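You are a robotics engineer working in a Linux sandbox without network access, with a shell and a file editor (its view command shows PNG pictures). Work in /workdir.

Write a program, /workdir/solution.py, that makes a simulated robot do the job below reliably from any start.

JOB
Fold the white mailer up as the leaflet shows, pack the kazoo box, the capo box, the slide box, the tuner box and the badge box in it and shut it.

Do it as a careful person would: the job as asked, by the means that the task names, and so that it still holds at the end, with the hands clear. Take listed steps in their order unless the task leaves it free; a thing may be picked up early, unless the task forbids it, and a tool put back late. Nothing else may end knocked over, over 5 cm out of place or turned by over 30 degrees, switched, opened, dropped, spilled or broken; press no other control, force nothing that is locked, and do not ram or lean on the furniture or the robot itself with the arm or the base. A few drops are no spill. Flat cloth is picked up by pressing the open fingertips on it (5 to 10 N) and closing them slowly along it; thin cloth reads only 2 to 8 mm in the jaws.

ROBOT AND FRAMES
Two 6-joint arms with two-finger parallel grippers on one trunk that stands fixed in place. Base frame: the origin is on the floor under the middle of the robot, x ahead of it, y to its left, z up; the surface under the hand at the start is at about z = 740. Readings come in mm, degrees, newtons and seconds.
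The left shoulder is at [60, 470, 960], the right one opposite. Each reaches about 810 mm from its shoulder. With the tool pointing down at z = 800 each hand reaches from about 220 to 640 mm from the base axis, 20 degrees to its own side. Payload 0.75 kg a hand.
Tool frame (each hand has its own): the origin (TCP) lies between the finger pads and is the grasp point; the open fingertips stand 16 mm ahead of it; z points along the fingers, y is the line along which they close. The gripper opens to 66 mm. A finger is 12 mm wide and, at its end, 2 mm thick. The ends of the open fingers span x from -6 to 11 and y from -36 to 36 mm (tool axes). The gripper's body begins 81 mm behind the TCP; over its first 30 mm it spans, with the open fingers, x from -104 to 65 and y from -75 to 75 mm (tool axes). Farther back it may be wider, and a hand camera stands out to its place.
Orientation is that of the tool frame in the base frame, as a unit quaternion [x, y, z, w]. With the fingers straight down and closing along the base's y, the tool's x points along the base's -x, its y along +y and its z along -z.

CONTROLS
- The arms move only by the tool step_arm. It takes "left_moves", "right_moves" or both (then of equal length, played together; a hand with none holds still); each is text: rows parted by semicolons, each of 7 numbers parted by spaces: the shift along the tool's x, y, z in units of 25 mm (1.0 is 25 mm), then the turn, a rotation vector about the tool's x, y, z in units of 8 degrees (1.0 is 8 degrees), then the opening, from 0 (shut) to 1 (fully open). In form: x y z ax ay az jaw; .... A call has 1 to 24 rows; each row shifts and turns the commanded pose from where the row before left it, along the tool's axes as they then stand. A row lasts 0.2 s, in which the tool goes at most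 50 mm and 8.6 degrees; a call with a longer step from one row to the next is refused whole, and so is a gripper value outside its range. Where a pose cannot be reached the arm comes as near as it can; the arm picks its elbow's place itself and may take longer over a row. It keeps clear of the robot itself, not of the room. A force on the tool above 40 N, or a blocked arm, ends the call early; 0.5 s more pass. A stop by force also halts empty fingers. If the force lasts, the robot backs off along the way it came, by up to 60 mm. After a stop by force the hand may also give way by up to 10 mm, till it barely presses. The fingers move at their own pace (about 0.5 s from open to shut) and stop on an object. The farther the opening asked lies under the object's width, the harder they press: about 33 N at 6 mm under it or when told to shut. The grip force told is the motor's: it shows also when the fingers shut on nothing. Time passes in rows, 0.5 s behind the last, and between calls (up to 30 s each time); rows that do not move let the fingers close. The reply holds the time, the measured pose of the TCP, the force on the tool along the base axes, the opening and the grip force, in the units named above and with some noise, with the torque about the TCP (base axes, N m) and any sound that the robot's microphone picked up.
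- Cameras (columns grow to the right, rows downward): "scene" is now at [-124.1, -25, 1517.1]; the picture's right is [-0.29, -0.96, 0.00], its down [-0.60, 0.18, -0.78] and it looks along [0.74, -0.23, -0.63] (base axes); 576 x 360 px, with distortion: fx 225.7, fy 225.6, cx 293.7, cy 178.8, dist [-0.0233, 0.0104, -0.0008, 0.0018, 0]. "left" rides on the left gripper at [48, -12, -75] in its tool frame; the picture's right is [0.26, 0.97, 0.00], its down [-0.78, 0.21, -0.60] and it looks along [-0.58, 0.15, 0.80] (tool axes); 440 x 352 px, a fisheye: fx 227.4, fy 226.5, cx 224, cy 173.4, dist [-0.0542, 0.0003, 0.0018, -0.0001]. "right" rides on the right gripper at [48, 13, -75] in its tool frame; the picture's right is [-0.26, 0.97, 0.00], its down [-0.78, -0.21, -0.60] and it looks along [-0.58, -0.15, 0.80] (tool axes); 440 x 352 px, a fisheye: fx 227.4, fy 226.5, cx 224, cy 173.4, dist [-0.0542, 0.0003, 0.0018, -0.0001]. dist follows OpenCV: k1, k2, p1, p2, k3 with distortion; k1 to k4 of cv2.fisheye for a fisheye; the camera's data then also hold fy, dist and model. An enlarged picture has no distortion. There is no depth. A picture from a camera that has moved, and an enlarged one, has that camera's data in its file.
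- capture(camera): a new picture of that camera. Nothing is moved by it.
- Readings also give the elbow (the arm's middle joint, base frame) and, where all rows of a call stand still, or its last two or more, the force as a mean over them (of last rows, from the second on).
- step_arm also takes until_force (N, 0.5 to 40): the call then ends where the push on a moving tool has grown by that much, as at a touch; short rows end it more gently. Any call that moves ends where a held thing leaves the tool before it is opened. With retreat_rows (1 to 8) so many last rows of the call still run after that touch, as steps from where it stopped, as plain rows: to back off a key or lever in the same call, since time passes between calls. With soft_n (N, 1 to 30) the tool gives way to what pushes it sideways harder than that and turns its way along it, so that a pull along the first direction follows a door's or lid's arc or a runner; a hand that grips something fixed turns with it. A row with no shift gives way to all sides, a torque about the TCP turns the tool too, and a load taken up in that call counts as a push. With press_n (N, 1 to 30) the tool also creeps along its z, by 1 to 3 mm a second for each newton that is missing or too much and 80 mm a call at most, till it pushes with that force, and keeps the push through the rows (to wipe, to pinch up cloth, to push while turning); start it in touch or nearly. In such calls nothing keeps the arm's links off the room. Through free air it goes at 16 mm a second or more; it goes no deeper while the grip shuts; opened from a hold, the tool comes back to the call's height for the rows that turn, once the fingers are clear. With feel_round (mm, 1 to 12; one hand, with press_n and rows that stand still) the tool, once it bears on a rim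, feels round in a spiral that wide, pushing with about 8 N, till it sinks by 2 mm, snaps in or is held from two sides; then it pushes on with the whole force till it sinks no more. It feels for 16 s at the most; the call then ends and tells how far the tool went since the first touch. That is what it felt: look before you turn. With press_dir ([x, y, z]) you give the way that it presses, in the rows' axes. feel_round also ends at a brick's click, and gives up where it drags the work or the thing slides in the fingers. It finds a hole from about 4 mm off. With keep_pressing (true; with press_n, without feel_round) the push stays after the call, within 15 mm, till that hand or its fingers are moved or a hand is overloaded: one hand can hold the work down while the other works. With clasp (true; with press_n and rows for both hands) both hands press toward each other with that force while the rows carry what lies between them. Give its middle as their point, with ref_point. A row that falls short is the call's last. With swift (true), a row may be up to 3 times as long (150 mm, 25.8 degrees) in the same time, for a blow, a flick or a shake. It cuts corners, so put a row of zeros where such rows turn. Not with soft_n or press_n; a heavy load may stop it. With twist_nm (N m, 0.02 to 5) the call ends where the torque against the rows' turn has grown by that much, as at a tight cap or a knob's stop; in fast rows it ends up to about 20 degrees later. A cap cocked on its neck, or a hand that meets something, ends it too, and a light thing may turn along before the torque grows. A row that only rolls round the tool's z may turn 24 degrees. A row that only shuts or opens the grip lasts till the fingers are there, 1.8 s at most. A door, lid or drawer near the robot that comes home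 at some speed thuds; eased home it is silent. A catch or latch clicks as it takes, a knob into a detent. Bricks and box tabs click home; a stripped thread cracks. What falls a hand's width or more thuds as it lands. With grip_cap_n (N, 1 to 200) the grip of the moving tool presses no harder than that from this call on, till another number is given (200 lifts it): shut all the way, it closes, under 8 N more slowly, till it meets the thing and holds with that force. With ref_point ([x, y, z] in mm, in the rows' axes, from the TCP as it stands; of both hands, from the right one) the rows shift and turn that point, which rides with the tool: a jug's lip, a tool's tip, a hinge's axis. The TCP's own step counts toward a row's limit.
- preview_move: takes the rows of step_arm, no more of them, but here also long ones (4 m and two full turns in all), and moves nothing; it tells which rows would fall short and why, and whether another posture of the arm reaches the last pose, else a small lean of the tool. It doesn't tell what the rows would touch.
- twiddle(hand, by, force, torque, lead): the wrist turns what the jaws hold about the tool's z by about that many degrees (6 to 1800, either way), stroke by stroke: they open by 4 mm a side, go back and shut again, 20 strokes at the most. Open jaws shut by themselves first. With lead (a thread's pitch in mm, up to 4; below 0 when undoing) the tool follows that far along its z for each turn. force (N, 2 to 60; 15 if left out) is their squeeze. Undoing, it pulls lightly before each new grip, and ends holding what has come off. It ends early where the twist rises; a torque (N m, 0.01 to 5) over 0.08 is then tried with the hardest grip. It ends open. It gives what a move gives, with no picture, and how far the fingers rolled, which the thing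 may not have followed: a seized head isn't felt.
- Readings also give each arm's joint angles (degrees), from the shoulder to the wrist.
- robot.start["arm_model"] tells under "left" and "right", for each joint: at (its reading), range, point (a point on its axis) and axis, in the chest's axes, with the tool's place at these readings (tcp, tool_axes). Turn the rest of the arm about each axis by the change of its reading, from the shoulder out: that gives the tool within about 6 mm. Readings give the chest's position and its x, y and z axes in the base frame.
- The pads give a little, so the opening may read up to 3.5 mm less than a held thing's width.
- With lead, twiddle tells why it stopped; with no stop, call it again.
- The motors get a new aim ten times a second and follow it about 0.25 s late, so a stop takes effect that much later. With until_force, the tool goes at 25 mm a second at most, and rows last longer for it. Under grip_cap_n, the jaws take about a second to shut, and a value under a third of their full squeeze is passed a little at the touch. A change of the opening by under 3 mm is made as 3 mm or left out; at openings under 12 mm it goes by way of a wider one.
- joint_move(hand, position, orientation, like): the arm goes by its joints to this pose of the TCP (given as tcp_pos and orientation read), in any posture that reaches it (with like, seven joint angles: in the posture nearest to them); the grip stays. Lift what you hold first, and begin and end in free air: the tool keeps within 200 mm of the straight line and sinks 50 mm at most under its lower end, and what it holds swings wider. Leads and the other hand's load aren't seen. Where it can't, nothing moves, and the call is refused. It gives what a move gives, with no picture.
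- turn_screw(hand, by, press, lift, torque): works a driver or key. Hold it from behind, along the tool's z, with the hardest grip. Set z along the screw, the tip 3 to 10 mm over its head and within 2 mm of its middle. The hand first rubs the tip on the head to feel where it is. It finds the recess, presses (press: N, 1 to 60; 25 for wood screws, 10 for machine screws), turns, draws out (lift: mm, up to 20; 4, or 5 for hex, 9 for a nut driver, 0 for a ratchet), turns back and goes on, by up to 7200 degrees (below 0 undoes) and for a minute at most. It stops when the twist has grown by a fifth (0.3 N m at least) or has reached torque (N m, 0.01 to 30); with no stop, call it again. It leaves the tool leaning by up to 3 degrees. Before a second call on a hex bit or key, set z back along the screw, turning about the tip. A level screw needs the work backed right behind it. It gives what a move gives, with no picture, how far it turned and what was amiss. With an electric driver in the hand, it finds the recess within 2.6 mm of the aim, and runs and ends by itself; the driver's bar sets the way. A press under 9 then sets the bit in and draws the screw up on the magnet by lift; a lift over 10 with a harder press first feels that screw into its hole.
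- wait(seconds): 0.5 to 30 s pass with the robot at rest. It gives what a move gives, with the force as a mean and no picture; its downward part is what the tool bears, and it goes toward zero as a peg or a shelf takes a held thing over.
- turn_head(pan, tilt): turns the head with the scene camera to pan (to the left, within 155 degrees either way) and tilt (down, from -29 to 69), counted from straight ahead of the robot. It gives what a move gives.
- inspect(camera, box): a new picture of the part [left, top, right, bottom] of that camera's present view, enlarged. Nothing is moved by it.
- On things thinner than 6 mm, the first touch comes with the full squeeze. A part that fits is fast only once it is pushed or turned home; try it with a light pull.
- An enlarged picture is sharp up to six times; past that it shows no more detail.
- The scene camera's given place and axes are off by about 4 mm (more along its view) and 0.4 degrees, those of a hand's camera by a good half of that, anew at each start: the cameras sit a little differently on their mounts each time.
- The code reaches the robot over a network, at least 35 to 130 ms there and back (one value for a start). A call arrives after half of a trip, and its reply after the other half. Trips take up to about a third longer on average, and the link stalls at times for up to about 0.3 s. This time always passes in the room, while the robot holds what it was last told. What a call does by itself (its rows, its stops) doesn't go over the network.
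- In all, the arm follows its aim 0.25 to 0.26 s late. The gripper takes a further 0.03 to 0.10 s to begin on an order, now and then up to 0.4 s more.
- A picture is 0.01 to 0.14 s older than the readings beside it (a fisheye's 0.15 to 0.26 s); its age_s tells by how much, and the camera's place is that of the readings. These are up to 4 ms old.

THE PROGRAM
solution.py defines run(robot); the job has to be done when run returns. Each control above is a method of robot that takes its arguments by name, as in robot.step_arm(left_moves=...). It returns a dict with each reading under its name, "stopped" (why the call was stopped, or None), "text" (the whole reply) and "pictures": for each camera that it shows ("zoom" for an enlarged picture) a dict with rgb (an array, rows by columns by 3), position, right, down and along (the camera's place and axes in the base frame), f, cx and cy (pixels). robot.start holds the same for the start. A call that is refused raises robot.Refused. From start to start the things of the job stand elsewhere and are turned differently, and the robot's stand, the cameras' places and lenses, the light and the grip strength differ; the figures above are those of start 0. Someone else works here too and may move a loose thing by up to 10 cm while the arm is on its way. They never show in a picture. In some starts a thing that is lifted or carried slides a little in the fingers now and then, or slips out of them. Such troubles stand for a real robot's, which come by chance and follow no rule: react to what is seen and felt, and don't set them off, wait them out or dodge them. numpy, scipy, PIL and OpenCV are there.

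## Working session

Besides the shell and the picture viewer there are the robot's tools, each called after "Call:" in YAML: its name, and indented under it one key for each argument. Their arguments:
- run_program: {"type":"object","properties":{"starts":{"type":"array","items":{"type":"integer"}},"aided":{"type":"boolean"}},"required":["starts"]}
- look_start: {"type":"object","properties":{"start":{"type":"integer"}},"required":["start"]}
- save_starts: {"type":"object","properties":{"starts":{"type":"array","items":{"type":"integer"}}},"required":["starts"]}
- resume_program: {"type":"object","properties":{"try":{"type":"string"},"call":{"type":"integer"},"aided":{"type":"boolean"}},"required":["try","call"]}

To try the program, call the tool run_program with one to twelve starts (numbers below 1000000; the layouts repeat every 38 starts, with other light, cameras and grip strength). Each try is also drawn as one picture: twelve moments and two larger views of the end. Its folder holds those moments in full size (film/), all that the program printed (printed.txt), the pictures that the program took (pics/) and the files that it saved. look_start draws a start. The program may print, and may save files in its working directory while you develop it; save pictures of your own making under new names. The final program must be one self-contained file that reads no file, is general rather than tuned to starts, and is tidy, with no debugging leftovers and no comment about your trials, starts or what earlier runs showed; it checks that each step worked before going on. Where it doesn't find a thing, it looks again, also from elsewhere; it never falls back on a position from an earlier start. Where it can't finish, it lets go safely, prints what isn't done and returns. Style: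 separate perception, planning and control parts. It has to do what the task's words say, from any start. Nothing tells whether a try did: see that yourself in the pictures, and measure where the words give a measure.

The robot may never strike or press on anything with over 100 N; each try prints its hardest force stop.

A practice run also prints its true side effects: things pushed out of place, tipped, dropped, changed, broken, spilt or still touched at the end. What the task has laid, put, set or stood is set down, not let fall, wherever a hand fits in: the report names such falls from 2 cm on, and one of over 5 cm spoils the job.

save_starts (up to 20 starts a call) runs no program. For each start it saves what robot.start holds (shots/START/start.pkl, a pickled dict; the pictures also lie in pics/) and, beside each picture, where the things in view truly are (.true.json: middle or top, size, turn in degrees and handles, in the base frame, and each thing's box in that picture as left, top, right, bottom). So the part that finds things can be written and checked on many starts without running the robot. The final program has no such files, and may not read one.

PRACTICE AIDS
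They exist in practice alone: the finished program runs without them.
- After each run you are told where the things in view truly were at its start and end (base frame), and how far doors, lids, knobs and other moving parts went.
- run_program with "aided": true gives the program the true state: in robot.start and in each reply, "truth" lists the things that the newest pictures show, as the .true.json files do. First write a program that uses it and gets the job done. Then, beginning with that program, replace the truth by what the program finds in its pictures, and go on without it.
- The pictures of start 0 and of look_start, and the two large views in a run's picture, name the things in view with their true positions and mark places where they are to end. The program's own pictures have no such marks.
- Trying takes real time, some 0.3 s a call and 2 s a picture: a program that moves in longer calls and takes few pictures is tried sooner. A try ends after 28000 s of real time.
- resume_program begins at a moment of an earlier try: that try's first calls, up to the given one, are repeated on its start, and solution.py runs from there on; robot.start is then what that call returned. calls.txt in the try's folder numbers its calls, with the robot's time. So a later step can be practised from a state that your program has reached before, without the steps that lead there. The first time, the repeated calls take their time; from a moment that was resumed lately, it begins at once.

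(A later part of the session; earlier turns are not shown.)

```bash
cd /workdir; cat src/d1_pictures.py src/d2_tracking.py src/g1_job.py
```

```text
# ======================================================================================================
# Perception: pictures
# ======================================================================================================

def stated_pose(picture):
    u, _, v = np.linalg.svd(np.array([picture['right'], picture['down'], picture['along']]).T)
    return frame(u @ v, picture['position'])


def sample(image, pixels):
    """Bilinear samples of an image at any array of (column, row) places."""
    flat = np.asarray(pixels, np.float32).reshape(-1, 2)
    padded = np.vstack([flat, np.zeros((-len(flat) % 1024, 2), np.float32)]).reshape(-1, 1024, 2)
    values = cv2.remap(image, padded, None, cv2.INTER_LINEAR, borderMode=cv2.BORDER_REPLICATE)
    return values.reshape((-1,) + image.shape[2:])[:len(flat)].reshape(pixels.shape[:-1] + image.shape[2:])


class Shot:
    """A picture with its lens and the best known pose of its camera."""

    def __init__(self, picture, correction=np.eye(4)):
        self.picture = picture
        self.rgb = picture['rgb'].astype(np.float32)
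        self.pose = stated_pose(picture) @ correction
        self.size = np.array(self.rgb.shape[1::-1])

    def project(self, points, pose=None):
        """Pixels of points, as seen from the camera's pose or from other poses."""
        lens = self.picture
        x, y, z = np.moveaxis(apply(inverse(self.pose if pose is None else pose), points), -1, 0)
        if lens.get('model') == 'fisheye':
            r = np.hypot(x, y) + 1e-9
            angle = np.arctan2(r, z)
            scale = angle * np.polyval([*lens['dist'][3::-1], 1], angle ** 2) / r
            a, b = x * scale, y * scale
        else:
            a, b = x / np.maximum(z, 1), y / np.maximum(z, 1)
            if lens.get('model') == 'radial':
                k1, k2, p1, p2, k3 = lens['dist']
                r2 = a * a + b * b
                scale = np.polyval([k3, k2, k1, 1], r2)
                a, b = (a * scale + 2 * p1 * a * b + p2 * (r2 + 2 * a * a),
                        b * scale + 2 * p2 * a * b + p1 * (r2 + 2 * b * b))
        return np.stack([lens['f'] * a + lens['cx'], lens.get('fy', lens['f']) * b + lens['cy']], -1)

    def holds(self, pixels, border=3):
        return ((pixels > border) & (pixels < self.size - 1 - border)).all(-1)

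    def cross_directions(self, points, tangents, pose=None):
        """Pixels of points on edges, and the unit normals of those edges in the picture."""
        pixels = self.project(points, pose)
        along = unit(self.project(points + tangents, pose) - pixels)
        return pixels, along[..., ::-1] * [1, -1]


class EdgeMap:
    """How clearly a picture shows an edge of a given direction at each pixel, from 0 to 1."""
    DIRECTIONS = 12

    def __init__(self, shot, faint=0.02):
        self.shot = shot
        logarithm = cv2.GaussianBlur(np.log(shot.rgb + 25), (0, 0), 0.7)
        gx, gy = (cv2.Sobel(logarithm, cv2.CV_32F, *order, scale=1 / 8) for order in ((1, 0), (0, 1)))
        channels = []
        for angle in np.arange(self.DIRECTIONS) * 180 / self.DIRECTIONS:
            c, s = float(cosd(angle)), float(sind(angle))
            kernel = cv2.warpAffine(np.pad(np.ones((7, 1), np.float32) / 7, ((0, 0), (3, 3))),
                                    cv2.getRotationMatrix2D((3, 3), -angle, 1), (7, 7))
            across, along = (norm(cv2.filter2D(g, -1, kernel)) / 3 ** 0.5 for g in (gx * c + gy * s, gy * c - gx * s))
            strength = np.maximum(across - 1.5 * along, 0)
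            channels.append(strength ** 2 / (strength ** 2 + faint ** 2))
        self.layers = {0: np.stack(channels, -1)}

    def layer(self, slack):
        """The map with every edge smeared over slack pixels."""
        if slack not in self.layers:
            disc = cv2.getStructuringElement(cv2.MORPH_ELLIPSE, (2 * (slack // 2) + 1,) * 2)
            self.layers[slack] = cv2.GaussianBlur(cv2.dilate(self.layers[0], disc), (0, 0), slack / 2)
        return self.layers[slack]

    def evidence(self, points, tangents, slack=0):
        pixels, normals = self.shot.cross_directions(points, tangents)
        direction = np.rint(atand(normals[..., 1], normals[..., 0]) * self.DIRECTIONS / 180).astype(int)
        u, v = np.moveaxis(np.rint(np.clip(pixels, 0, self.shot.size - 1)).astype(int), -1, 0)
        return self.layer(slack)[v, u, direction % self.DIRECTIONS] * self.shot.holds(pixels, 1)


def in_batches(function, rows, size=2000):
    return np.concatenate([function(rows[i:i + size]) for i in range(0, len(rows), size)])


# ======================================================================================================
# Perception: the flat blank, which also serves to calibrate the cameras and arms
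# ======================================================================================================

BLANK_RIM, BLANK_NORMALS = rim_samples(BLANK_OUTLINE, 6, 14)
CELL = 5.0
MAP_X, MAP_Y = np.arange(0, 1200, CELL), np.arange(-1100, 700, CELL)


def top_view(shot, z=TABLE):
    """The picture spread out over the map of the table; black where it does not reach."""
    pixels = shot.project(grid(MAP_X, MAP_Y, [z])).reshape(len(MAP_X), len(MAP_Y), 2)
    smooth = cv2.GaussianBlur(shot.rgb, (0, 0), shot.picture['f'] / 600)
    return sample(smooth, pixels) * shot.holds(pixels, 1)[..., None]


def map_cells(points):
    """Row and column of points in the map of the table."""
    return (np.asarray(points)[..., :2] - [MAP_X[0], MAP_Y[0]]) / CELL


def map_mask(polygon):
    mask = np.zeros((len(MAP_X), len(MAP_Y)), np.uint8)
    return cv2.fillPoly(mask, [np.rint(map_cells(polygon)[:, ::-1]).astype(np.int32)], 1) > 0


def find_blank(shot):
    """The rough place of the flat blank, and how well its shape fits there (1 is perfect)."""
    paleness = top_view(shot).min(2)
    white = np.percentile(paleness[:160, 40:260], 96)
    votes = np.clip((paleness / white - 0.7) * 6, -1, 1).astype(np.float32)
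    votes[paleness < 0.25 * white] = -0.3
    reach, best = 80, (-1, None)
    votes = np.pad(votes, reach, constant_values=-0.3)
    for yaw in range(0, 360, 3):
        corners = np.array(BLANK_OUTLINE) @ spin(2, yaw)[:2, :2].T / CELL + reach
        shape = cv2.fillPoly(np.zeros((2 * reach + 1,) * 2, np.float32), [np.rint(corners[:, ::-1]).astype(np.int32)], 1)
        inner, halo = cv2.erode(shape, np.ones((9, 9))), cv2.dilate(shape, np.ones((9, 9))) - shape
        template = (shape / shape.sum() + (shape - inner) / (shape - inner).sum() - 2 * halo / halo.sum()) / 4
        _, fit, _, (column, row) = cv2.minMaxLoc(cv2.matchTemplate(votes, template, cv2.TM_CCORR))
        if fit > best[0]:
            best = fit, np.array([MAP_X[row], MAP_Y[column], yaw])
    return best[1], best[0]


@dataclass
class Sighting:
    """Points of the blank's rim, and the lines in a picture on which they were seen."""
    shot: Shot
    points: np.ndarray
    pixels: np.ndarray
    normals: np.ndarray

    def misfit(self, camera, bloom=0.0):
        return ((self.shot.project(self.points, camera) - self.pixels) * self.normals).sum(1) + bloom


def trace_blank(shot, camera, blank, reach):
    """Looks up to reach pixels to either side of the expected rim for the step from white to the table."""
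    points, outward = apply(blank, BLANK_RIM + Z * CARD), BLANK_NORMALS @ blank[:3, :3].T
    pixels, normals = shot.cross_directions(points, np.cross(outward, Z), camera)
    normals *= np.sign(((shot.project(points + outward, camera) - pixels) * normals).sum(1))[:, None]
    steps = np.arange(-reach - 3, reach + 3.01, 0.5)
    colours = sample(shot.rgb, pixels[:, None] + normals[:, None] * steps[:, None])
    pale, white = colours.min(2), np.percentile(shot.rgb.min(2), 97)
    drop = (pale[:, :-12] + pale[:, 2:-10] + pale[:, 4:-8] - pale[:, 8:-4] - pale[:, 10:-2] - pale[:, 12:]) / 3
    merit = np.minimum(drop, 2.5 * (pale[:, 5:-7] - pale[:, 7:-5])) * (1 - 0.3 * np.abs(steps[6:-6]) / reach)
    merit *= (pale[:, 1:-11] > 0.6 * white) & (colours[:, 11:-1].max(2) > 0.26 * white)
    best = merit.argmax(1)
    profile = np.take_along_axis(pale, best[:, None] + np.arange(1, 12), 1)
    whiteness = (profile[:, 1:-1] - profile[:, -1:]) / (profile[:, :1] - profile[:, -1:] + 1e-3)
    offset = steps[best + 6] + (np.clip(whiteness, 0, 1).sum(1) - 4.5) / 2
    ahead = unit(apply(inverse(camera), points))[:, 2] > 0.55
    keep = (merit.max(1) > 0.15 * white) & shot.holds(pixels, 5) & ahead
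    return Sighting(shot, points[keep], (pixels + normals * offset[:, None])[keep], normals[keep])


def aim_at_blank(shot, camera, blank):
    """The turn of the camera about itself at which the blank's rim parts white from darker best."""
    poses = camera @ frame(turn(grid(span(-10, 10, 1), span(-10, 10, 1), span(-6, 6, 3))))
    rim, outward = apply(blank, BLANK_RIM[::2] + Z * CARD), BLANK_NORMALS[::2] @ blank[:3, :3].T
    pale = cv2.GaussianBlur(shot.rgb.min(2), (0, 0), 2)
    pale = np.maximum(pale, 0.45 * np.percentile(pale, 97))
    inside, outside = shot.project(rim - 6 * outward, poses), shot.project(rim + 6 * outward, poses)
    return poses[((sample(pale, inside) - sample(pale, outside)) * shot.holds(outside)).sum(1).argmax()]


def fit_camera(shot, camera, blank, reaches):
    """The camera's pose from the blank's rim, and the share of the rim's points that agree with it."""
    for reach in reaches:
        sighting = trace_blank(shot, camera, blank, reach)
        if len(sighting.points) < 20:
            return camera, 0.0
        x = robust_fit(lambda x: sighting.misfit(camera @ nudge(x), x[6]), [10] * 3 + [2] * 3 + [0.3], 0.12 * reach)
        camera = camera @ nudge(x)
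    return camera, float(np.sum(np.abs(sighting.misfit(camera, x[6])) < 0.8)) / len(BLANK_RIM)


def level_scene_camera(shot, place):
    """The blank's exact place, and the correction of the scene camera's pose that lays it on the table."""
    camera, share = fit_camera(shot, shot.pose, lying(place), (16, 10, 6, 4, 3))
    sighting = trace_blank(shot, camera, lying(place), 3)

    def residuals(x):
        return sighting.misfit(lying(place) @ inverse(lying(place + x[6:9])) @ shot.pose @ nudge(x), x[9])

    x = np.zeros(10)
    for softness in (30, 3, 0.5):
        x = robust_fit(residuals, [3, 3, 5, 0.5, 0.5, 0.5, 100, 100, 30, 0.5], softness, x)
    return place + x[6:9], nudge(x), share


class ArmCalibration:
    """Finds an arm's joint offsets from what its hand camera sees of the flat blank."""
    SPREAD = [3] * 6 + [5] * 3 + [2.5] * 3 + [0.4] * 3 + [0.4]

    def __init__(self, hand, blank):
        self.hand, self.blank = hand, blank
        self.x = np.zeros(len(self.SPREAD))     # joint offsets, displacement, the camera's seat, bloom
        self.views, self.sightings = [], []

    @property
    def kinematics(self):
        return Kinematics(self.hand, self.x[:6].copy(), self.x[6:9].copy())

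    def camera(self, x, q, mount):
        return Kinematics(self.hand, x[:6], x[6:9]).pose(q) @ mount @ nudge(x[9:15])

    def add(self, shot, q, mount):
        """Takes in a picture, if the blank is found in it."""
        camera = aim_at_blank(shot, self.camera(self.x, q, mount), self.blank)
        camera, share = fit_camera(shot, camera, self.blank, (16, 10, 6, 4, 3, 3))
        sighting = trace_blank(shot, camera, self.blank, 3)
        if share > 0.2 and share * len(BLANK_RIM) > 0.8 * len(sighting.points):
            self.views.append((q, mount))
            self.sightings.append(sighting)
            self.solve((20, 4, 1))

    def residuals(self, x):
        return np.concatenate([s.misfit(self.camera(x, *view), x[15]) for s, view in zip(self.sightings, self.views)])

    def solve(self, softnesses):
        for softness in softnesses:
            self.x = robust_fit(self.residuals, self.SPREAD, softness, self.x, 2)

    def error(self):
        """The typical misfit in pixels."""
        return float(np.median(np.abs(self.residuals(self.x)))) if self.views else np.inf


# ======================================================================================================
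# Perception: the table and what else stands on it
# ======================================================================================================

TABLE_DEPTH, HIDDEN_BY_TRUNK = 790.0, 245.0


@dataclass
class Survey:
    table: np.ndarray       # masks over the map
    clutter: np.ndarray
    board: np.ndarray
    leaflet: np.ndarray     # place


def wire_samples(corners, step):
    """Points and tangents along a line through the corners."""
    corners = np.array(corners, float)
    pieces = [(a + unit(b - a) * s, unit(b - a)) for a, b in zip(corners, corners[1:])
              for s in span(step / 3, norm(b - a) - step / 3, step)]
    return np.array([p for p, _ in pieces]), np.array([t for _, t in pieces])


def find_leaflet(shot):
    """The place at which the frame of the standing leaflet best meets edges, with a pale face within."""
    face = LEAFLET_FACE
    points, tangents = wire_samples([*face, face[0]], 30)
    inner = face.mean(0) + 0.85 * (points[::2] - face.mean(0))
    edges, colours = EdgeMap(shot, 0.04), cv2.GaussianBlur(shot.rgb, (0, 0), 2)
    pale = np.clip((2 * colours.min(2) - colours.max(2)) / 90, 0, 1)

    def merit(places, slack):
        poses = lying(places)
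        rim = edges.evidence(apply(poses, points), apply(frame(poses[:, :3, :3]), tangents), slack)
        return rim.mean(1) + sample(pale, shot.project(apply(poses, inner))).mean(1)

    places = grid(span(520, 1100, 14), span(-550, 350, 14), span(-126, -54, 6))
    seeds = places[np.argsort(-in_batches(lambda p: merit(p, 6), places))[:40]]
    for step, slack in ((5, 3), (2, 0)):
        places = (seeds[:, None] + grid(*[span(-2, 2, 1)] * 3) * [step, step, step / 3]).reshape(-1, 3)
        seeds = places[np.argsort(-in_batches(lambda p: merit(p, slack), places))[:40]]
    return seeds[0]


def survey_table(shot, blank):
    """Where the green table lies, and where things other than the blank take up room on it."""
    red, green, blue = np.moveaxis(top_view(shot) + 8, 2, 0)
    felt = ndimage.binary_opening((green > 1.045 * np.maximum(red, blue)) & (green > 55), iterations=3)
    labels, count = ndimage.label(felt)
    areas = ndimage.sum(felt, labels, range(1, count + 1))
    felt = np.isin(labels, 1 + np.flatnonzero(areas > 0.08 * areas.max()))
    (near, far), (right, left) = (axis[felt.sum(1 - i) > 3][[0, -1]] for i, axis in enumerate((MAP_X, MAP_Y)))
    if near < HIDDEN_BY_TRUNK:
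        near = np.clip(far - TABLE_DEPTH, 150, near)
    table = map_mask([(near, right), (far, right), (far, left), (near, left)])
    coloured = (red > 1.3 * blue) & (red > 1.06 * green) | (blue > 1.22 * red) & (blue > green)
    card = ndimage.binary_dilation(map_mask(apply(blank, np.c_[BLANK_OUTLINE, np.zeros(len(BLANK_OUTLINE))])))
    clutter = ndimage.binary_opening(coloured & table & ~card, iterations=2)
    clutter = ndimage.binary_fill_holes(ndimage.binary_closing(clutter, iterations=5))
    wood = clutter & (red > 1.3 * blue) & (red < 1.42 * green) & (green > 1.15 * blue)
    labels, count = ndimage.label(ndimage.binary_opening(wood))
    patch = labels == 1 + np.argmax(ndimage.sum(wood, labels, range(1, count + 1)))
    corners = cv2.boxPoints(cv2.minAreaRect(np.argwhere(patch).astype(np.int32)))
    board = map_mask(corners * CELL + [MAP_X[0], MAP_Y[0]])
    return Survey(table, clutter & ~ndimage.binary_dilation(board, iterations=2), board, find_leaflet(shot))
@dataclass
class Doubt:
    """How far the mailer may be from what is expected of it."""
    slack: float = 2.0
    former: dict = field(default_factory=dict)      # angles of worked hinges before the action
    vague: bool = False

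    def note(self, mailer, angles, slack, vague):
        self.slack, self.vague = max(self.slack, slack), self.vague or vague
        self.former = {**{name: mailer.angles[name] for name in angles}, **self.former}
# ======================================================================================================
# The job: getting to know the scene, and moving about in it
# ======================================================================================================

class Workshop:
    """The robot together with all that is known of the scene."""
    HEAD_POSES = ((-12, 50), (-30, 55), (8, 55))
    CALIBRATION_VIEWS = 14

    def __init__(self, robot):
        self.rig = Rig(robot)
        self.room, self.survey = Room(), None
        self.scene, self.correction = None, np.eye(4)
        self.mailer, self.doubt, self.boxes = None, Doubt(), {}

    def kinematics(self):
        return {hand: arm.kinematics for hand, arm in self.rig.arms.items()}

    def zoom(self, points, border=8):
        """An enlarged scene picture that holds all the points."""
        pixels = self.scene.project(np.array(points))
        low, high = pixels.min(0) - border, pixels.max(0) + border
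        half = np.minimum(max(*((high - low) / self.scene.size), 1 / 6), 1) * (self.scene.size - 1) / 2
        middle = np.clip((low + high) / 2, half, self.scene.size - 1 - half)
        return Shot(self.rig.picture('scene', np.r_[middle - half, middle + half]), self.correction)

    def obstacles(self, hand):
        """Points on the mailer, on the boxes and on the other arm."""
        other = self.rig.arms[LEFT if hand == RIGHT else RIGHT]
        centres, radii = other.kinematics.spheres(other.goal, other.opening)
        skin = centres[:, None] + radii[:, None, None] * unit(grid(*[(-1, 0, 1)] * 3))
        card = [apply(self.mailer.pose, shell(self.mailer.angles))] if self.mailer else []
        return np.vstack([skin.reshape(-1, 3), *card, *(box.skin() for box in self.boxes.values())])

    def travel(self, hand, pose, opening=None, load=0):
        """Takes a hand through free air to a pose; load is how far what it holds stands out."""
        arm = self.rig.arms[hand]
        goal = arm.kinematics.joints(pose)
        if joint_leeway(goal) < -5:
            raise Setback(f'the {hand} hand cannot reach its next pose')
        width = max(self.rig.opening(hand), opening or 0)
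        path = plan_travel(arm.kinematics, self.room, arm.goal, goal, width, self.obstacles(hand), load)
        arm.trim, arm.push = np.zeros(6), np.zeros(3)
        self.rig.play({hand: path}, None if opening is None else {hand: opening})

    def reach(self, hand, pose, opening):
        """Travels to a pose over the mailer, and after a long way makes sure that it still lies there."""
        distance, before = norm((self.rig.goal(hand) - pose)[:3, 3]), self.mailer.pose
        self.travel(hand, pose, opening)
        if distance > 80:
            self.look()
            drift = self.mailer.pose @ inverse(before)
            if norm((drift @ pose - pose)[:3, 3]) > 4 or norm(turn_vector(drift)) > 2:
                raise Setback('the mailer has been moved')

    def let_go(self):
        """Opens the hands, draws them out of whatever they are in, and parks them."""
        rig = self.rig
        for hand, arm in rig.arms.items():
            pose = rig.goal(hand)
            if apply(pose, TIP)[2] < TABLE + 75:
                with contextlib.suppress(Setback):
                    rig.bear(hand, 0)
                    rig.grip(hand, FULL_OPENING if rig.opening(hand) > 1 else 0, rows=4)
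                    rig.line(hand, shift(z=25) @ pose @ shift(z=-60), step=8)
        for hand in SIDE:
            with contextlib.suppress(Setback):
                self.park(hand)

    def park(self, *hands):
        for hand in hands:
            if norm((self.rig.goal(hand) - PARKED[hand])[:3, 3]) > 40:
                self.travel(hand, PARKED[hand])

    def look_around(self):
        """Finds the blank, the table and what stands on it."""
        for hand in SIDE:
            self.rig.anchor(hand)
            self.rig.line(hand, shift(290 - self.rig.goal(hand)[0, 3], -60 * SIDE[hand], 30) @ self.rig.goal(hand), step=30)
        self.park(RIGHT, LEFT)
        for pan, tilt in self.HEAD_POSES:
            self.rig.call('turn_head', pan=pan, tilt=tilt)
            self.rig.call('wait', seconds=1)
            self.correction = np.eye(4)
            self.scene = Shot(self.rig.picture('scene'))
            place, fit = find_blank(self.scene)
            if fit < 0.35:
                continue
            place, self.correction, share = level_scene_camera(self.zoom(apply(lying(place), BLANK_RIM)), place)
            if share > 0.5:
                break
        else:
            raise GiveUp('the flat mailer was not found')
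        self.scene = Shot(self.scene.picture, self.correction)
        self.mailer = Mailer(place)
        overview = self.zoom(grid((200, 900), (-950, 500), [TABLE]).tolist() + [[1000, -200, 1050]], 0)
        self.survey = survey_table(overview, self.mailer.pose)
        self.room = Room(self.survey)

    def calibrate(self, hand):
        """Learns where an arm's tool really is, from views of the flat blank."""
        rig, arm = self.rig, self.rig.arms[hand]
        mount = inverse(read_pose(rig.robot.start, hand)) @ stated_pose(rig.robot.start['pictures'][hand])
        calibration = ArmCalibration(hand, self.mailer.pose)
        for q in plan_calibration(arm.kinematics, self.room, self.mailer.pose, mount, self.CALIBRATION_VIEWS):
            self.travel(hand, arm.kinematics.pose(q), FULL_OPENING)
            rig.call('wait', seconds=0.5)
            shot = Shot(rig.picture(hand))
            q = rig.joints(hand)
            calibration.add(shot, q, inverse(read_pose(rig.reply, hand)) @ shot.pose)
        arm.kinematics = calibration.kinematics
        self.park(hand)
        return calibration

    def prepare(self):
        self.look_around()
        for hand in (RIGHT, LEFT):
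            self.calibrate(hand)
        self.look()

    def expect(self, angles=None, place=None, slack=12, vague=False):
        """Notes what an action should have done to the mailer, for the next look to check."""
        self.doubt.note(self.mailer, angles or {}, slack, vague)
        self.mailer = Mailer(self.mailer.place if place is None else place, {**self.mailer.angles, **(angles or {})})

    def mailer_shots(self):
        parts = ([name for name in PANELS if name not in (*LID_PARTS, 'lid', 'back wall')], [*LID_PARTS, 'lid', 'back wall'])
        return [self.zoom(np.vstack([apply(self.mailer.pose @ folded(name, self.mailer.angles), FACE_SAMPLES[name])
                                     for name in names]), 4) for names in parts]
```

```bash
cd /workdir; cat src/g2_folding.py src/g3_packing.py src/g4_run.py
```

```text
# ======================================================================================================
# The job: folding and closing the mailer
# ======================================================================================================

class Folding(Workshop):
    """The steps that work on the card. Each ends with a look, and raises Setback if it achieved nothing."""

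    def bound(self, stroke):
        return stroke.bind(self.kinematics(), self.room, self.mailer.pose)

    def confirm(self, name, at_least):
        self.look()
        if self.mailer.bend(name) < at_least:
            raise Setback(f'the {name} stands at {self.mailer.bend(name):.0f} degrees only')

    # ---- moving the whole mailer

    def move_mailer(self, move):
        self.park(LEFT)
        (self.drag if isinstance(move.stroke, Drag) else self.carry)(move.stroke)
        self.expect(place=move.place, slack=25)
        self.look()

    def drag(self, stroke):
        rig, first, last = self.rig, stroke.stations[0], stroke.stations[-1]
        self.reach(RIGHT, stroke.at(first, 80), 0)
        rig.line(RIGHT, stroke.at(first, 10))
        rig.settle(RIGHT)
        rig.line(RIGHT, stroke.at(first, 1), step=4)
        rig.bear(RIGHT, 9)
        rig.grip(RIGHT, 0, rows=2)
        rig.line(RIGHT, *[stroke.at(moved, 1) for moved in stroke.stations], step=6)
        rig.bear(RIGHT, 0)
        rig.line(RIGHT, stroke.at(last, 80))

    def take_wall(self, stroke, opening):
        self.reach(RIGHT, shift(z=65) @ stroke.at(), opening)
        self.rig.line(RIGHT, shift(z=30) @ stroke.at())
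        self.rig.settle(RIGHT)
        self.rig.line(RIGHT, stroke.at(), step=8)
        self.rig.grip(RIGHT, 0, FULL_SQUEEZE, rows=6)

    def carry(self, stroke):
        rig = self.rig
        self.take_wall(stroke, 44)
        rig.line(RIGHT, *[stroke.at(moved=moved) for moved in stroke.stations], angle=3)
        rig.settle(RIGHT)
        rig.grip(RIGHT, 36)
        rig.line(RIGHT, shift(z=65) @ stroke.at(moved=stroke.stations[-1]))

    # ---- side walls, wings, tuck flap and the top of the front wall

    def fold(self, name):
        """One stroke of the straddling fingers, which leaves the panel some degrees higher."""
        rig, crease, angle = self.rig, CREASES[name], self.mailer.bend(name)
        self.park(LEFT)
        stroke = self.bound(Straddle(crease, angle))
        press = self.land(stroke, 28 if stroke.flat else 23 if stroke.lifting else 19)
        path = stroke.clear_path()
        if stroke.lifting:
            rig.bear(RIGHT, press, stroke.pad(FULL_OPENING - 5), (7 if stroke.flat else 5) * stroke.inward())
            rig.grip(RIGHT, 45, crease.squeeze, rows=3 if crease.squeeze > 8 else 7)
        with contextlib.suppress(Setback):
            rig.follow(RIGHT, [stroke.at(*step) for step in path], path[:, 1] - (12 if stroke.lifting else 1),
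                       grip_cap_n=crease.squeeze if stroke.lifting else 30)
        rig.bear(RIGHT, 0.7 * press, stroke.pad(FULL_OPENING))
        path = stroke.way_back(path, rig.goal(RIGHT), rig.opening(RIGHT))
        rig.follow(RIGHT, [stroke.at(*step) for step in path], path[:, 1])
        rig.bear(RIGHT, 0)
        rig.line(RIGHT, stroke.at(5, z=6, back=2), stroke.at(5, z=100, back=4), opening=FULL_OPENING)
        self.expect({name: self.mailer.angles[name] + crease.gain(angle)})
        self.confirm(name, min(angle + 2, crease.enough))

    def land(self, stroke, force):
        """Sets the fingers down astride the panel and pins the card with the inner one. Returns the push for that."""
        rig = self.rig
        lean, back = stroke.LANDING_LEAN if stroke.flat else 0, 0 if stroke.lifting else 10
        self.reach(RIGHT, stroke.at(lean, z=95, back=back), FULL_OPENING)
        rig.line(RIGHT, stroke.at(lean, z=stroke.edge(stroke.angle)[1] + (18 if stroke.flat else 12), back=back))
        rig.settle(RIGHT)
        if not stroke.lifting:
            rig.line(RIGHT, stroke.at(z=9, back=back), stroke.at(z=9), step=5)
        rig.line(RIGHT, shift(z=2.5) @ (stroke.on_outer_finger(lean) if stroke.flat else stroke.at()), step=4)
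        rise, push = rig.touch_down(RIGHT, force, stroke.pad(FULL_OPENING))
        if abs(rise) > 8:
            raise Setback('the fingers did not come down where the table should be')
        stroke.base = shift(z=2.5 + rise) @ stroke.base
        if stroke.flat:
            stroke.start_at(self.level(stroke))
        return push

    def level(self, stroke):
        """Rocks the hand on its outer finger till the inner one bears and the outer one begins to rise."""
        pads, heights = stroke.pad(FULL_OPENING) * [[1, 1, 1], [1, -1, 1]], []
        for lean in span(stroke.LANDING_LEAN, 3, 0.5):
            self.rig.follow(RIGHT, [stroke.on_outer_finger(lean)])
            inner, outer = apply(self.rig.pose(RIGHT), pads)[:, 2]
            if len(heights) > 1 and outer > np.median(heights[-3:]) + 0.25 and inner - outer < CARD + 1.5:
                break
            heights.append(outer)
        return lean

    # ---- ears

    def fold_ear(self, name):
        rig = self.rig
        self.park(LEFT)
        stroke = self.bound(EarRoll(*name.split()[:2], self.mailer.angles))
        rest = rest_angle(stroke.OVERBEND)
        self.reach(RIGHT, stroke.at(stroke.angle, -55), 30)
        rig.line(RIGHT, stroke.at(stroke.angle, -14))
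        rig.settle(RIGHT)
        rig.line(RIGHT, stroke.at(stroke.angle), step=8)
        rig.grip(RIGHT, 0, 15, rows=5)
        rig.follow(RIGHT, [stroke.at(a) for a in np.r_[span(stroke.angle, stroke.OVERBEND, 4), span(stroke.OVERBEND, rest, 6)]])
        rig.grip(RIGHT, 24)
        rig.line(RIGHT, stroke.at(rest, -55), step=10)
        self.expect({name: rest - 6})
        self.confirm(name, EAR_FOLDED)

    # ---- the double front wall

    def roll_front_wall(self):
        rig = self.rig
        task = task_for('front wall', self.mailer.angles)
        way = task.ways[task.way_merits(self.kinematics(), self.room, self.mailer.place[None]).argmax()]
        grip, roll, tuck = (self.bound(stroke) for stroke in way)
        self.travel(LEFT, roll.at(*roll.approach[0]), 0)
        self.take_wall(grip, 53)
        rig.bear(RIGHT, 8)
        rig.grip(RIGHT, 0, rows=2)
        rig.line(LEFT, *[roll.at(*step) for step in roll.approach[1:]])
        rig.settle(LEFT)
        steps = roll.fine_steps(roll.approach[-1:] + roll.lift)
        rig.follow_both({LEFT: [roll.at(*step) for step in steps], RIGHT: [grip.at(moved=roll.moved(step[2])) for step in steps]})
        slid = roll.moved(1)
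        self.expect({'front wall': 70}, place_of(grip.base @ slid), 10)
        self.confirm('front wall', 30)
        rig.follow(RIGHT, [grip.at(angle, moved=slid) for angle in np.linspace(grip.angle, 92, 8)])
        rig.line(LEFT, *[roll.at(*step) for step in roll.erect], step=5)
        if roll.turn_in:
            rig.bear(LEFT, 5)
            rig.line(LEFT, *[roll.at(*step) for step in roll.turn_in], step=5)
        rig.bear(RIGHT, 0)
        rig.grip(RIGHT, 46)
        rig.line(RIGHT, grip.at(92, -70, slid))
        self.expect({**AGENDA['front wall'], 'wall top': 92, 'inner wall': 25}, slack=10)
        self.confirm('front wall', 75)
        tuck.rebase(self.mailer.pose)
        self.tuck_in(tuck, [roll.at(*step) for step in roll.leave])

    def tuck_in(self, stroke, way_out=()):
        """Takes the inner wall over from the left hand, which then leaves, and draws it home."""
        rig = self.rig
        self.travel(RIGHT, stroke.at(*stroke.HOVER[0]), FULL_OPENING)
        rig.line(RIGHT, stroke.at(*stroke.HOVER[1]), step=10)
        rig.settle(RIGHT)
        rig.line(RIGHT, *[stroke.at(*step) for step in stroke.LAND], step=4)
        if way_out:
            rig.bear(LEFT, 0)
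            rig.line(LEFT, *way_out, step=10)
        steps = np.vstack([np.linspace(a, b, 5)[1:] for a, b in zip(stroke.DRAW, stroke.DRAW[1:])])
        rig.follow(RIGHT, [stroke.at(*step) for step in steps], steps[:, 3], grip_cap_n=FULL_SQUEEZE)
        rig.grip(RIGHT, 0, rows=4)
        for _ in range(3):
            if rig.clicks < TABS:
                self.seat_tabs(stroke)
        rig.bear(RIGHT, 4)
        rig.line(RIGHT, stroke.astride(12, 7), opening=30)
        rig.line(RIGHT, stroke.astride(20, 7), opening=FULL_OPENING)
        rig.grip(RIGHT, FULL_OPENING, rows=2)
        rig.bear(RIGHT, 0)
        rig.line(RIGHT, stroke.astride(20, 100))
        self.park(LEFT)
        self.expect(AGENDA['latch' if rig.clicks >= TABS else 'front wall'], slack=10)
        self.confirm('front wall', 80)

    def seat_tabs(self, stroke):
        """Takes the double wall deep between the fingers and rocks it, which drops its tabs into their slots."""
        rig = self.rig
        rig.bear(RIGHT, 0)
        rig.line(RIGHT, stroke.astride(12, 12), opening=30)
        rig.grip(RIGHT, 30)
        rig.bear(RIGHT, 8)
        rig.line(RIGHT, stroke.astride(12, 2), step=2)
        rig.bear(RIGHT, 0)
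        rig.line(RIGHT, stroke.astride(10, 7), step=2)
        rig.grip(RIGHT, 0, rows=6)
        rig.bear(RIGHT, 8)
        for lean in (0, 5, 10, 15, 20):
            if rig.clicks < TABS:
                rig.line(RIGHT, stroke.astride(6, 7, lean), angle=2)

    def latch(self):
        self.park(LEFT)
        self.tuck_in(self.bound(TuckIn()))
        if self.rig.clicks < TABS:
            raise Setback('the tabs of the front wall did not click')

    # ---- back wall and lid

    def raise_back_wall(self):
        """With the tray held down, sets the back ears square and creases the back wall against them."""
        rig = self.rig
        clamp = self.bound(Clamp())
        self.park(RIGHT)
        self.reach(LEFT, clamp.at(-70, 30), 34)
        rig.line(LEFT, clamp.at(-12, 10))
        rig.settle(LEFT)
        rig.line(LEFT, clamp.at(20), step=6)
        rig.grip(LEFT, 0, FULL_SQUEEZE, rows=5)
        rig.bear(LEFT, 12)
        rig.grip(LEFT, 0, rows=2)
        self.expect(slack=5)
        self.look()
        for side in SIDES:
            if self.mailer.angles[f'{side} back ear'] < EAR_SQUARE:
                self.flatten_ear(side)
        self.lift_lid()
        rig.bear(LEFT, 0)
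        rig.grip(LEFT, 22)
        rig.line(LEFT, clamp.at(-25, 35), clamp.at(-40, 120))
        self.park(LEFT, RIGHT)
        self.expect(slack=5)
        self.confirm('back wall', BACK_WALL_CREASED)

    def flatten_ear(self, side):
        rig = self.rig
        stroke = self.bound(EarFlatten(side, self.mailer.angles[f'{side} back ear']))
        self.travel(RIGHT, stroke.at(stroke.angle - 16, 70), 0)
        rig.line(RIGHT, stroke.at(stroke.angle - 16), step=10)
        rig.settle(RIGHT)
        rig.follow(RIGHT, [stroke.at(a) for a in np.r_[span(stroke.angle - 10, stroke.OVERBEND, 8), span(stroke.OVERBEND, 85, 12)]]
                   + [stroke.at(85, up) for up in (10, 25, 45, 70)])
        self.expect({stroke.name: 90})

    def lift_lid(self):
        rig = self.rig
        stroke = self.bound(LidLift(self.mailer.angles))
        self.travel(RIGHT, stroke.at(stroke.start, -55), 34)
        rig.line(RIGHT, stroke.at(stroke.start, -12), step=10)
        rig.settle(RIGHT)
        rig.line(RIGHT, stroke.at(stroke.start), step=8)
        rig.grip(RIGHT, 0, 15, rows=5)
        for first, last in ((stroke.start, 45), (45, 80), (80, stroke.TOP)):
            rig.follow(RIGHT, [stroke.at(angle) for angle in span(first, last, 2.5)])
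            rig.settle(RIGHT, 1)
        rig.follow(RIGHT, [stroke.at(angle) for angle in span(stroke.TOP, stroke.RELEASE, 3)])
        rig.grip(RIGHT, 27)
        rig.line(RIGHT, stroke.at(stroke.RELEASE, -50), step=10)
        self.expect({'back wall': 30, 'lid': 0, 'flap': stroke.flap - 4})

    def close_lid(self):
        """Takes up the closing at the stage that the lid is found in."""
        push, tuck, angles = self.bound(LidPush()), self.bound(FlapTuck()), self.mailer.angles
        if angles['lid'] < LID_STUCK:
            self.swing_lid(push, tuck)
            self.tuck_flap(push, tuck)
        else:
            self.park(RIGHT)
            self.reach(LEFT, tuck.point(-150, 110), 0)
            if angles['flap'] < FLAP_TUCKED:
                return self.reopen_lid(tuck)
        self.press_lid(tuck)

    def swing_lid(self, push, tuck):
        """Brings the lid most of the way over, and ends with the tray between the two hands."""
        rig = self.rig
        approach, sweep = push.plan(self.mailer.angles['back wall'], self.mailer.angles['lid'])
        self.travel(LEFT, tuck.point(-150, 110), 0)
        self.reach(RIGHT, approach[0], 0)
        rig.line(LEFT, tuck.point(-108, 30), step=10)
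        rig.settle(LEFT)
        rig.line(LEFT, tuck.point(-94, 30), step=4)
        rig.line(RIGHT, *approach[1:])
        rig.settle(RIGHT)
        self.expect({'back wall': 52, 'lid': 45}, slack=6)
        for part in sweep:
            rig.line(RIGHT, *part, step=8, angle=4)
            rig.settle(RIGHT, 1)
        openings = span(0, FULL_OPENING, 8)
        rig.follow(RIGHT, [push.at(*push.LOWER[-1], opening=opening) for opening in openings], openings)
        rig.line(RIGHT, *[shift(*back * push.base[:3, 1]) @ push.astride(60) for back in (5, -5)], step=4, angle=3)
        push.felt_at(rig.pose(RIGHT))
        tuck.felt_at(rig.pose(LEFT))
        rig.line(RIGHT, push.astride(60))
        self.expect({'back wall': 90, 'lid': 60}, slack=6)
        self.confirm('lid', 51)

    def tuck_flap(self, push, tuck):
        rig, (lid, flap, distance) = self.rig, tuck.STEER[0]
        first = min(self.mailer.angles['flap'], 75) - 10
        rig.line(LEFT, tuck.point(-150, 50), tuck.at(lid, first, 70, 30), tuck.at(lid, first, distance, 12), step=10)
        rig.settle(LEFT)
        rig.line(LEFT, *[tuck.at(lid, angle, distance) for angle in span(first, flap, 15)], step=3)
        rig.settle(LEFT, 1)
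        self.expect({'back wall': 52, 'lid': 45}, slack=8)
        for step in tuck.STEER[1:]:
            rig.lines({RIGHT: push.astride(step[0] + 4), LEFT: tuck.at(*step)}, 2.5)
        rig.line(LEFT, tuck.point(-115, 85), tuck.point(-105, 112), step=10)

    def press_lid(self, tuck):
        rig = self.rig
        rig.line(LEFT, tuck.point(-58, 108), step=10)
        rig.settle(LEFT, 1)
        rig.line(LEFT, tuck.point(-58, 52), step=3)
        rig.grip(LEFT, 0, rows=2)
        rig.line(LEFT, tuck.point(-70, 130))
        if rig.goal(RIGHT)[2, 3] < TABLE + 120:
            rig.line(RIGHT, shift(z=70) @ rig.goal(RIGHT) @ shift(z=-12))
        self.park(LEFT, RIGHT)
        self.expect(AGENDA['lid'], slack=8)
        self.confirm('lid', LID_SHUT)

    def reopen_lid(self, tuck):
        """Lifts the lid by a tuck flap that has stayed outside."""
        rig = self.rig
        rig.line(LEFT, tuck.point(-175, 45), tuck.point(-135, 24), tuck.point(-100, 24), step=8)
        rig.line(LEFT, tuck.point(-98, 90), tuck.point(-70, 150), tuck.point(-50, 175), tuck.point(-150, 175), step=6)
        self.park(LEFT)
        self.expect({'back wall': 52, 'lid': 48}, slack=15)
        self.look()
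# ======================================================================================================
# The job: packing
# ======================================================================================================

class Packer(Folding):
    """Puts the boxes in the tray, one after the other."""

    def __init__(self, robot):
        super().__init__(robot)
        self.packed = []

    def pack_next(self):
        """Takes the next box to its slot, or a part of the way there."""
        item = next(item for item in ITEMS if item.name not in self.packed)
        for each in ITEMS:
            if each is item or each.name not in self.boxes:
                self.locate(each)
        box = self.boxes[item.name]
        others = [other for other in self.boxes.values() if other is not box]
        transfer = TransferPlanner(self.kinematics(), self.room, self.survey, self.mailer, box, others).plan()
        self.park(LEFT if transfer.hand == RIGHT else RIGHT)
        self.pick_up(box, transfer)
        try:
            self.deliver(box, transfer)
        except Setback:
            self.put_back(box, transfer)
            raise
        if transfer.into_tray:
            self.packed.append(item.name)
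            self.check_tray()

    def check_held(self, box, transfer):
        if not -5 < self.rig.opening(transfer.hand) - transfer.width < 4:
            raise Setback(f'the {box.item.name} is not held')

    def pick_up(self, box, transfer):
        rig, hand = self.rig, transfer.hand
        self.travel(hand, shift(z=CARRY_HEIGHT) @ box.pose @ transfer.grasp, transfer.width + FINGER_PLAY)
        if box.distance_from(self.locate(box.item)) > 5:
            raise Setback(f'the {box.item.name} has been moved')
        grasp = box.pose @ transfer.grasp
        rig.line(hand, shift(z=30) @ grasp)
        rig.settle(hand)
        rig.line(hand, grasp, step=6)
        if (rig.pose(hand) - grasp)[2, 3] > 6:
            raise Setback(f'the fingers did not get down beside the {box.item.name}')
        rig.grip(hand, 0, 18, rows=6)
        self.check_held(box, transfer)

    def deliver(self, box, transfer):
        rig, hand, tray = self.rig, transfer.hand, self.mailer.pose
        rig.line(hand, shift(z=CARRY_HEIGHT) @ rig.goal(hand))
        self.check_held(box, transfer)
        self.travel(hand, shift(z=CARRY_HEIGHT) @ transfer.goal @ transfer.grasp, load=25)
        self.check_held(box, transfer)
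        goal = transfer.goal
        if transfer.into_tray:
            self.look()
            goal = self.mailer.pose @ inverse(tray) @ goal
            if norm((goal - transfer.goal)[:3, 3]) > 20:
                raise Setback('the mailer has been moved')
        self.set_down(box, transfer, goal)

    def set_down(self, box, transfer, goal):
        rig, hand, pose = self.rig, transfer.hand, goal @ transfer.grasp
        rig.line(hand, shift(z=CARRY_HEIGHT) @ pose, shift(z=22) @ pose)
        rig.settle(hand)
        rig.line(hand, shift(z=-1) @ pose, step=4)
        self.check_held(box, transfer)
        rig.grip(hand, transfer.width + 12)
        rig.line(hand, shift(z=CARRY_HEIGHT + 10) @ pose)
        self.boxes[box.item.name] = Box(box.item, goal, box.size)

    def put_back(self, box, transfer):
        """Returns a box that is still held to where it was taken from."""
        rig, hand = self.rig, transfer.hand
        if rig.opening(hand) > 10:
            rig.line(hand, shift(z=max(TABLE + CARRY_HEIGHT + 20 - rig.goal(hand)[2, 3], 0)) @ rig.goal(hand))
            self.travel(hand, shift(z=CARRY_HEIGHT) @ box.pose @ transfer.grasp, load=25)
            self.set_down(box, transfer, box.pose)

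    def check_tray(self):
        """Looks whether the last box, or when the tray is full every box, lies in its slot."""
        self.park(LEFT, RIGHT)
        self.expect(slack=4)
        self.look()
        for item in ITEMS:
            if item.name in self.packed[-1:] or len(self.packed) == len(ITEMS):
                box = self.locate(item)
                if min(box.distance_from(Box(item, slot, box.size)) for slot in slot_poses(item, self.mailer)) > 14:
                    self.packed.remove(item.name)
                    raise Setback(f'the {item.name} does not lie in its slot')
# ======================================================================================================
# The job: what comes next, and what to do when it goes wrong
# ======================================================================================================

class Job(Packer):
    """Works through the agenda, always going by what the pictures show to be done."""
    MOST_SETBACKS, MOST_ROUNDS = 7, 160

    def __init__(self, robot):
        super().__init__(robot)
        self.planner, self.finished, self.setbacks = None, set(), 0

    def is_done(self, step):
        bend, rolled = self.mailer.bend, self.mailer.bend('front wall') > 80
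        if step in ('front wall', 'latch'):
            return self.rig.clicks >= TABS or step == 'front wall' and rolled
        if step == 'packing':
            return len(self.packed) == len(ITEMS)
        if step == 'lid':
            return bend('lid') >= LID_SHUT and bend('flap') >= FLAP_TUCKED
        if step == 'back wall':
            return bend(step) >= BACK_WALL_CREASED or bend('lid') > LID_CREASED
        if step in LID_PARTS and bend('back wall') > 10 or step not in LID_PARTS and rolled:
            return True
        enough = CREASES[step].enough if step in CREASES else EAR_FOLDED
        return bend(step) >= enough - 9 * (step in self.finished)

    def open_steps(self):
        steps = [step for step in AGENDA if not self.is_done(step)]
        self.finished = set(AGENDA) - set(steps)
        return steps

    def take_step(self, steps):
        """Does the next step, or brings the mailer to a place where it can be done."""
        choices = [step for step in steps if STAGE.get(step, step) == STAGE.get(steps[0], steps[0])]
        self.room = self.planner.room(steps[0])
        step, move = self.planner.choose(choices, self.mailer)
        if move:
            return self.move_mailer(move)
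        if step in CREASES:
            self.fold(step)
        elif step.endswith('ear'):
            self.fold_ear(step)
        else:
            {'front wall': self.roll_front_wall, 'latch': self.latch, 'back wall': self.raise_back_wall,
             'packing': self.pack_next, 'lid': self.close_lid}[step]()
        self.setbacks = 0

    def carry_out(self):
        self.prepare()
        self.planner = StationPlanner(self.kinematics(), self.survey)
        for _ in range(self.MOST_ROUNDS):
            steps = self.open_steps()
            if not steps:
                return
            try:
                self.take_step(steps)
            except Setback as setback:
                print(f'{steps[0]}: {setback}')
                self.setbacks += 1
                if self.setbacks > self.MOST_SETBACKS:
                    raise GiveUp(f'{steps[0]} keeps failing') from setback
                self.let_go()
                self.expect(slack=15, vague=True)
                self.look()
        raise GiveUp('too many attempts')


def run(robot):
    job = Job(robot)
    try:
        job.carry_out()
        print('The mailer is folded, packed and shut.')
    except (GiveUp, Setback) as reason:
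        print(f'Stopping: {reason}. Not done: {", ".join(step for step in AGENDA if step not in job.finished)}.')
    job.let_go()
```

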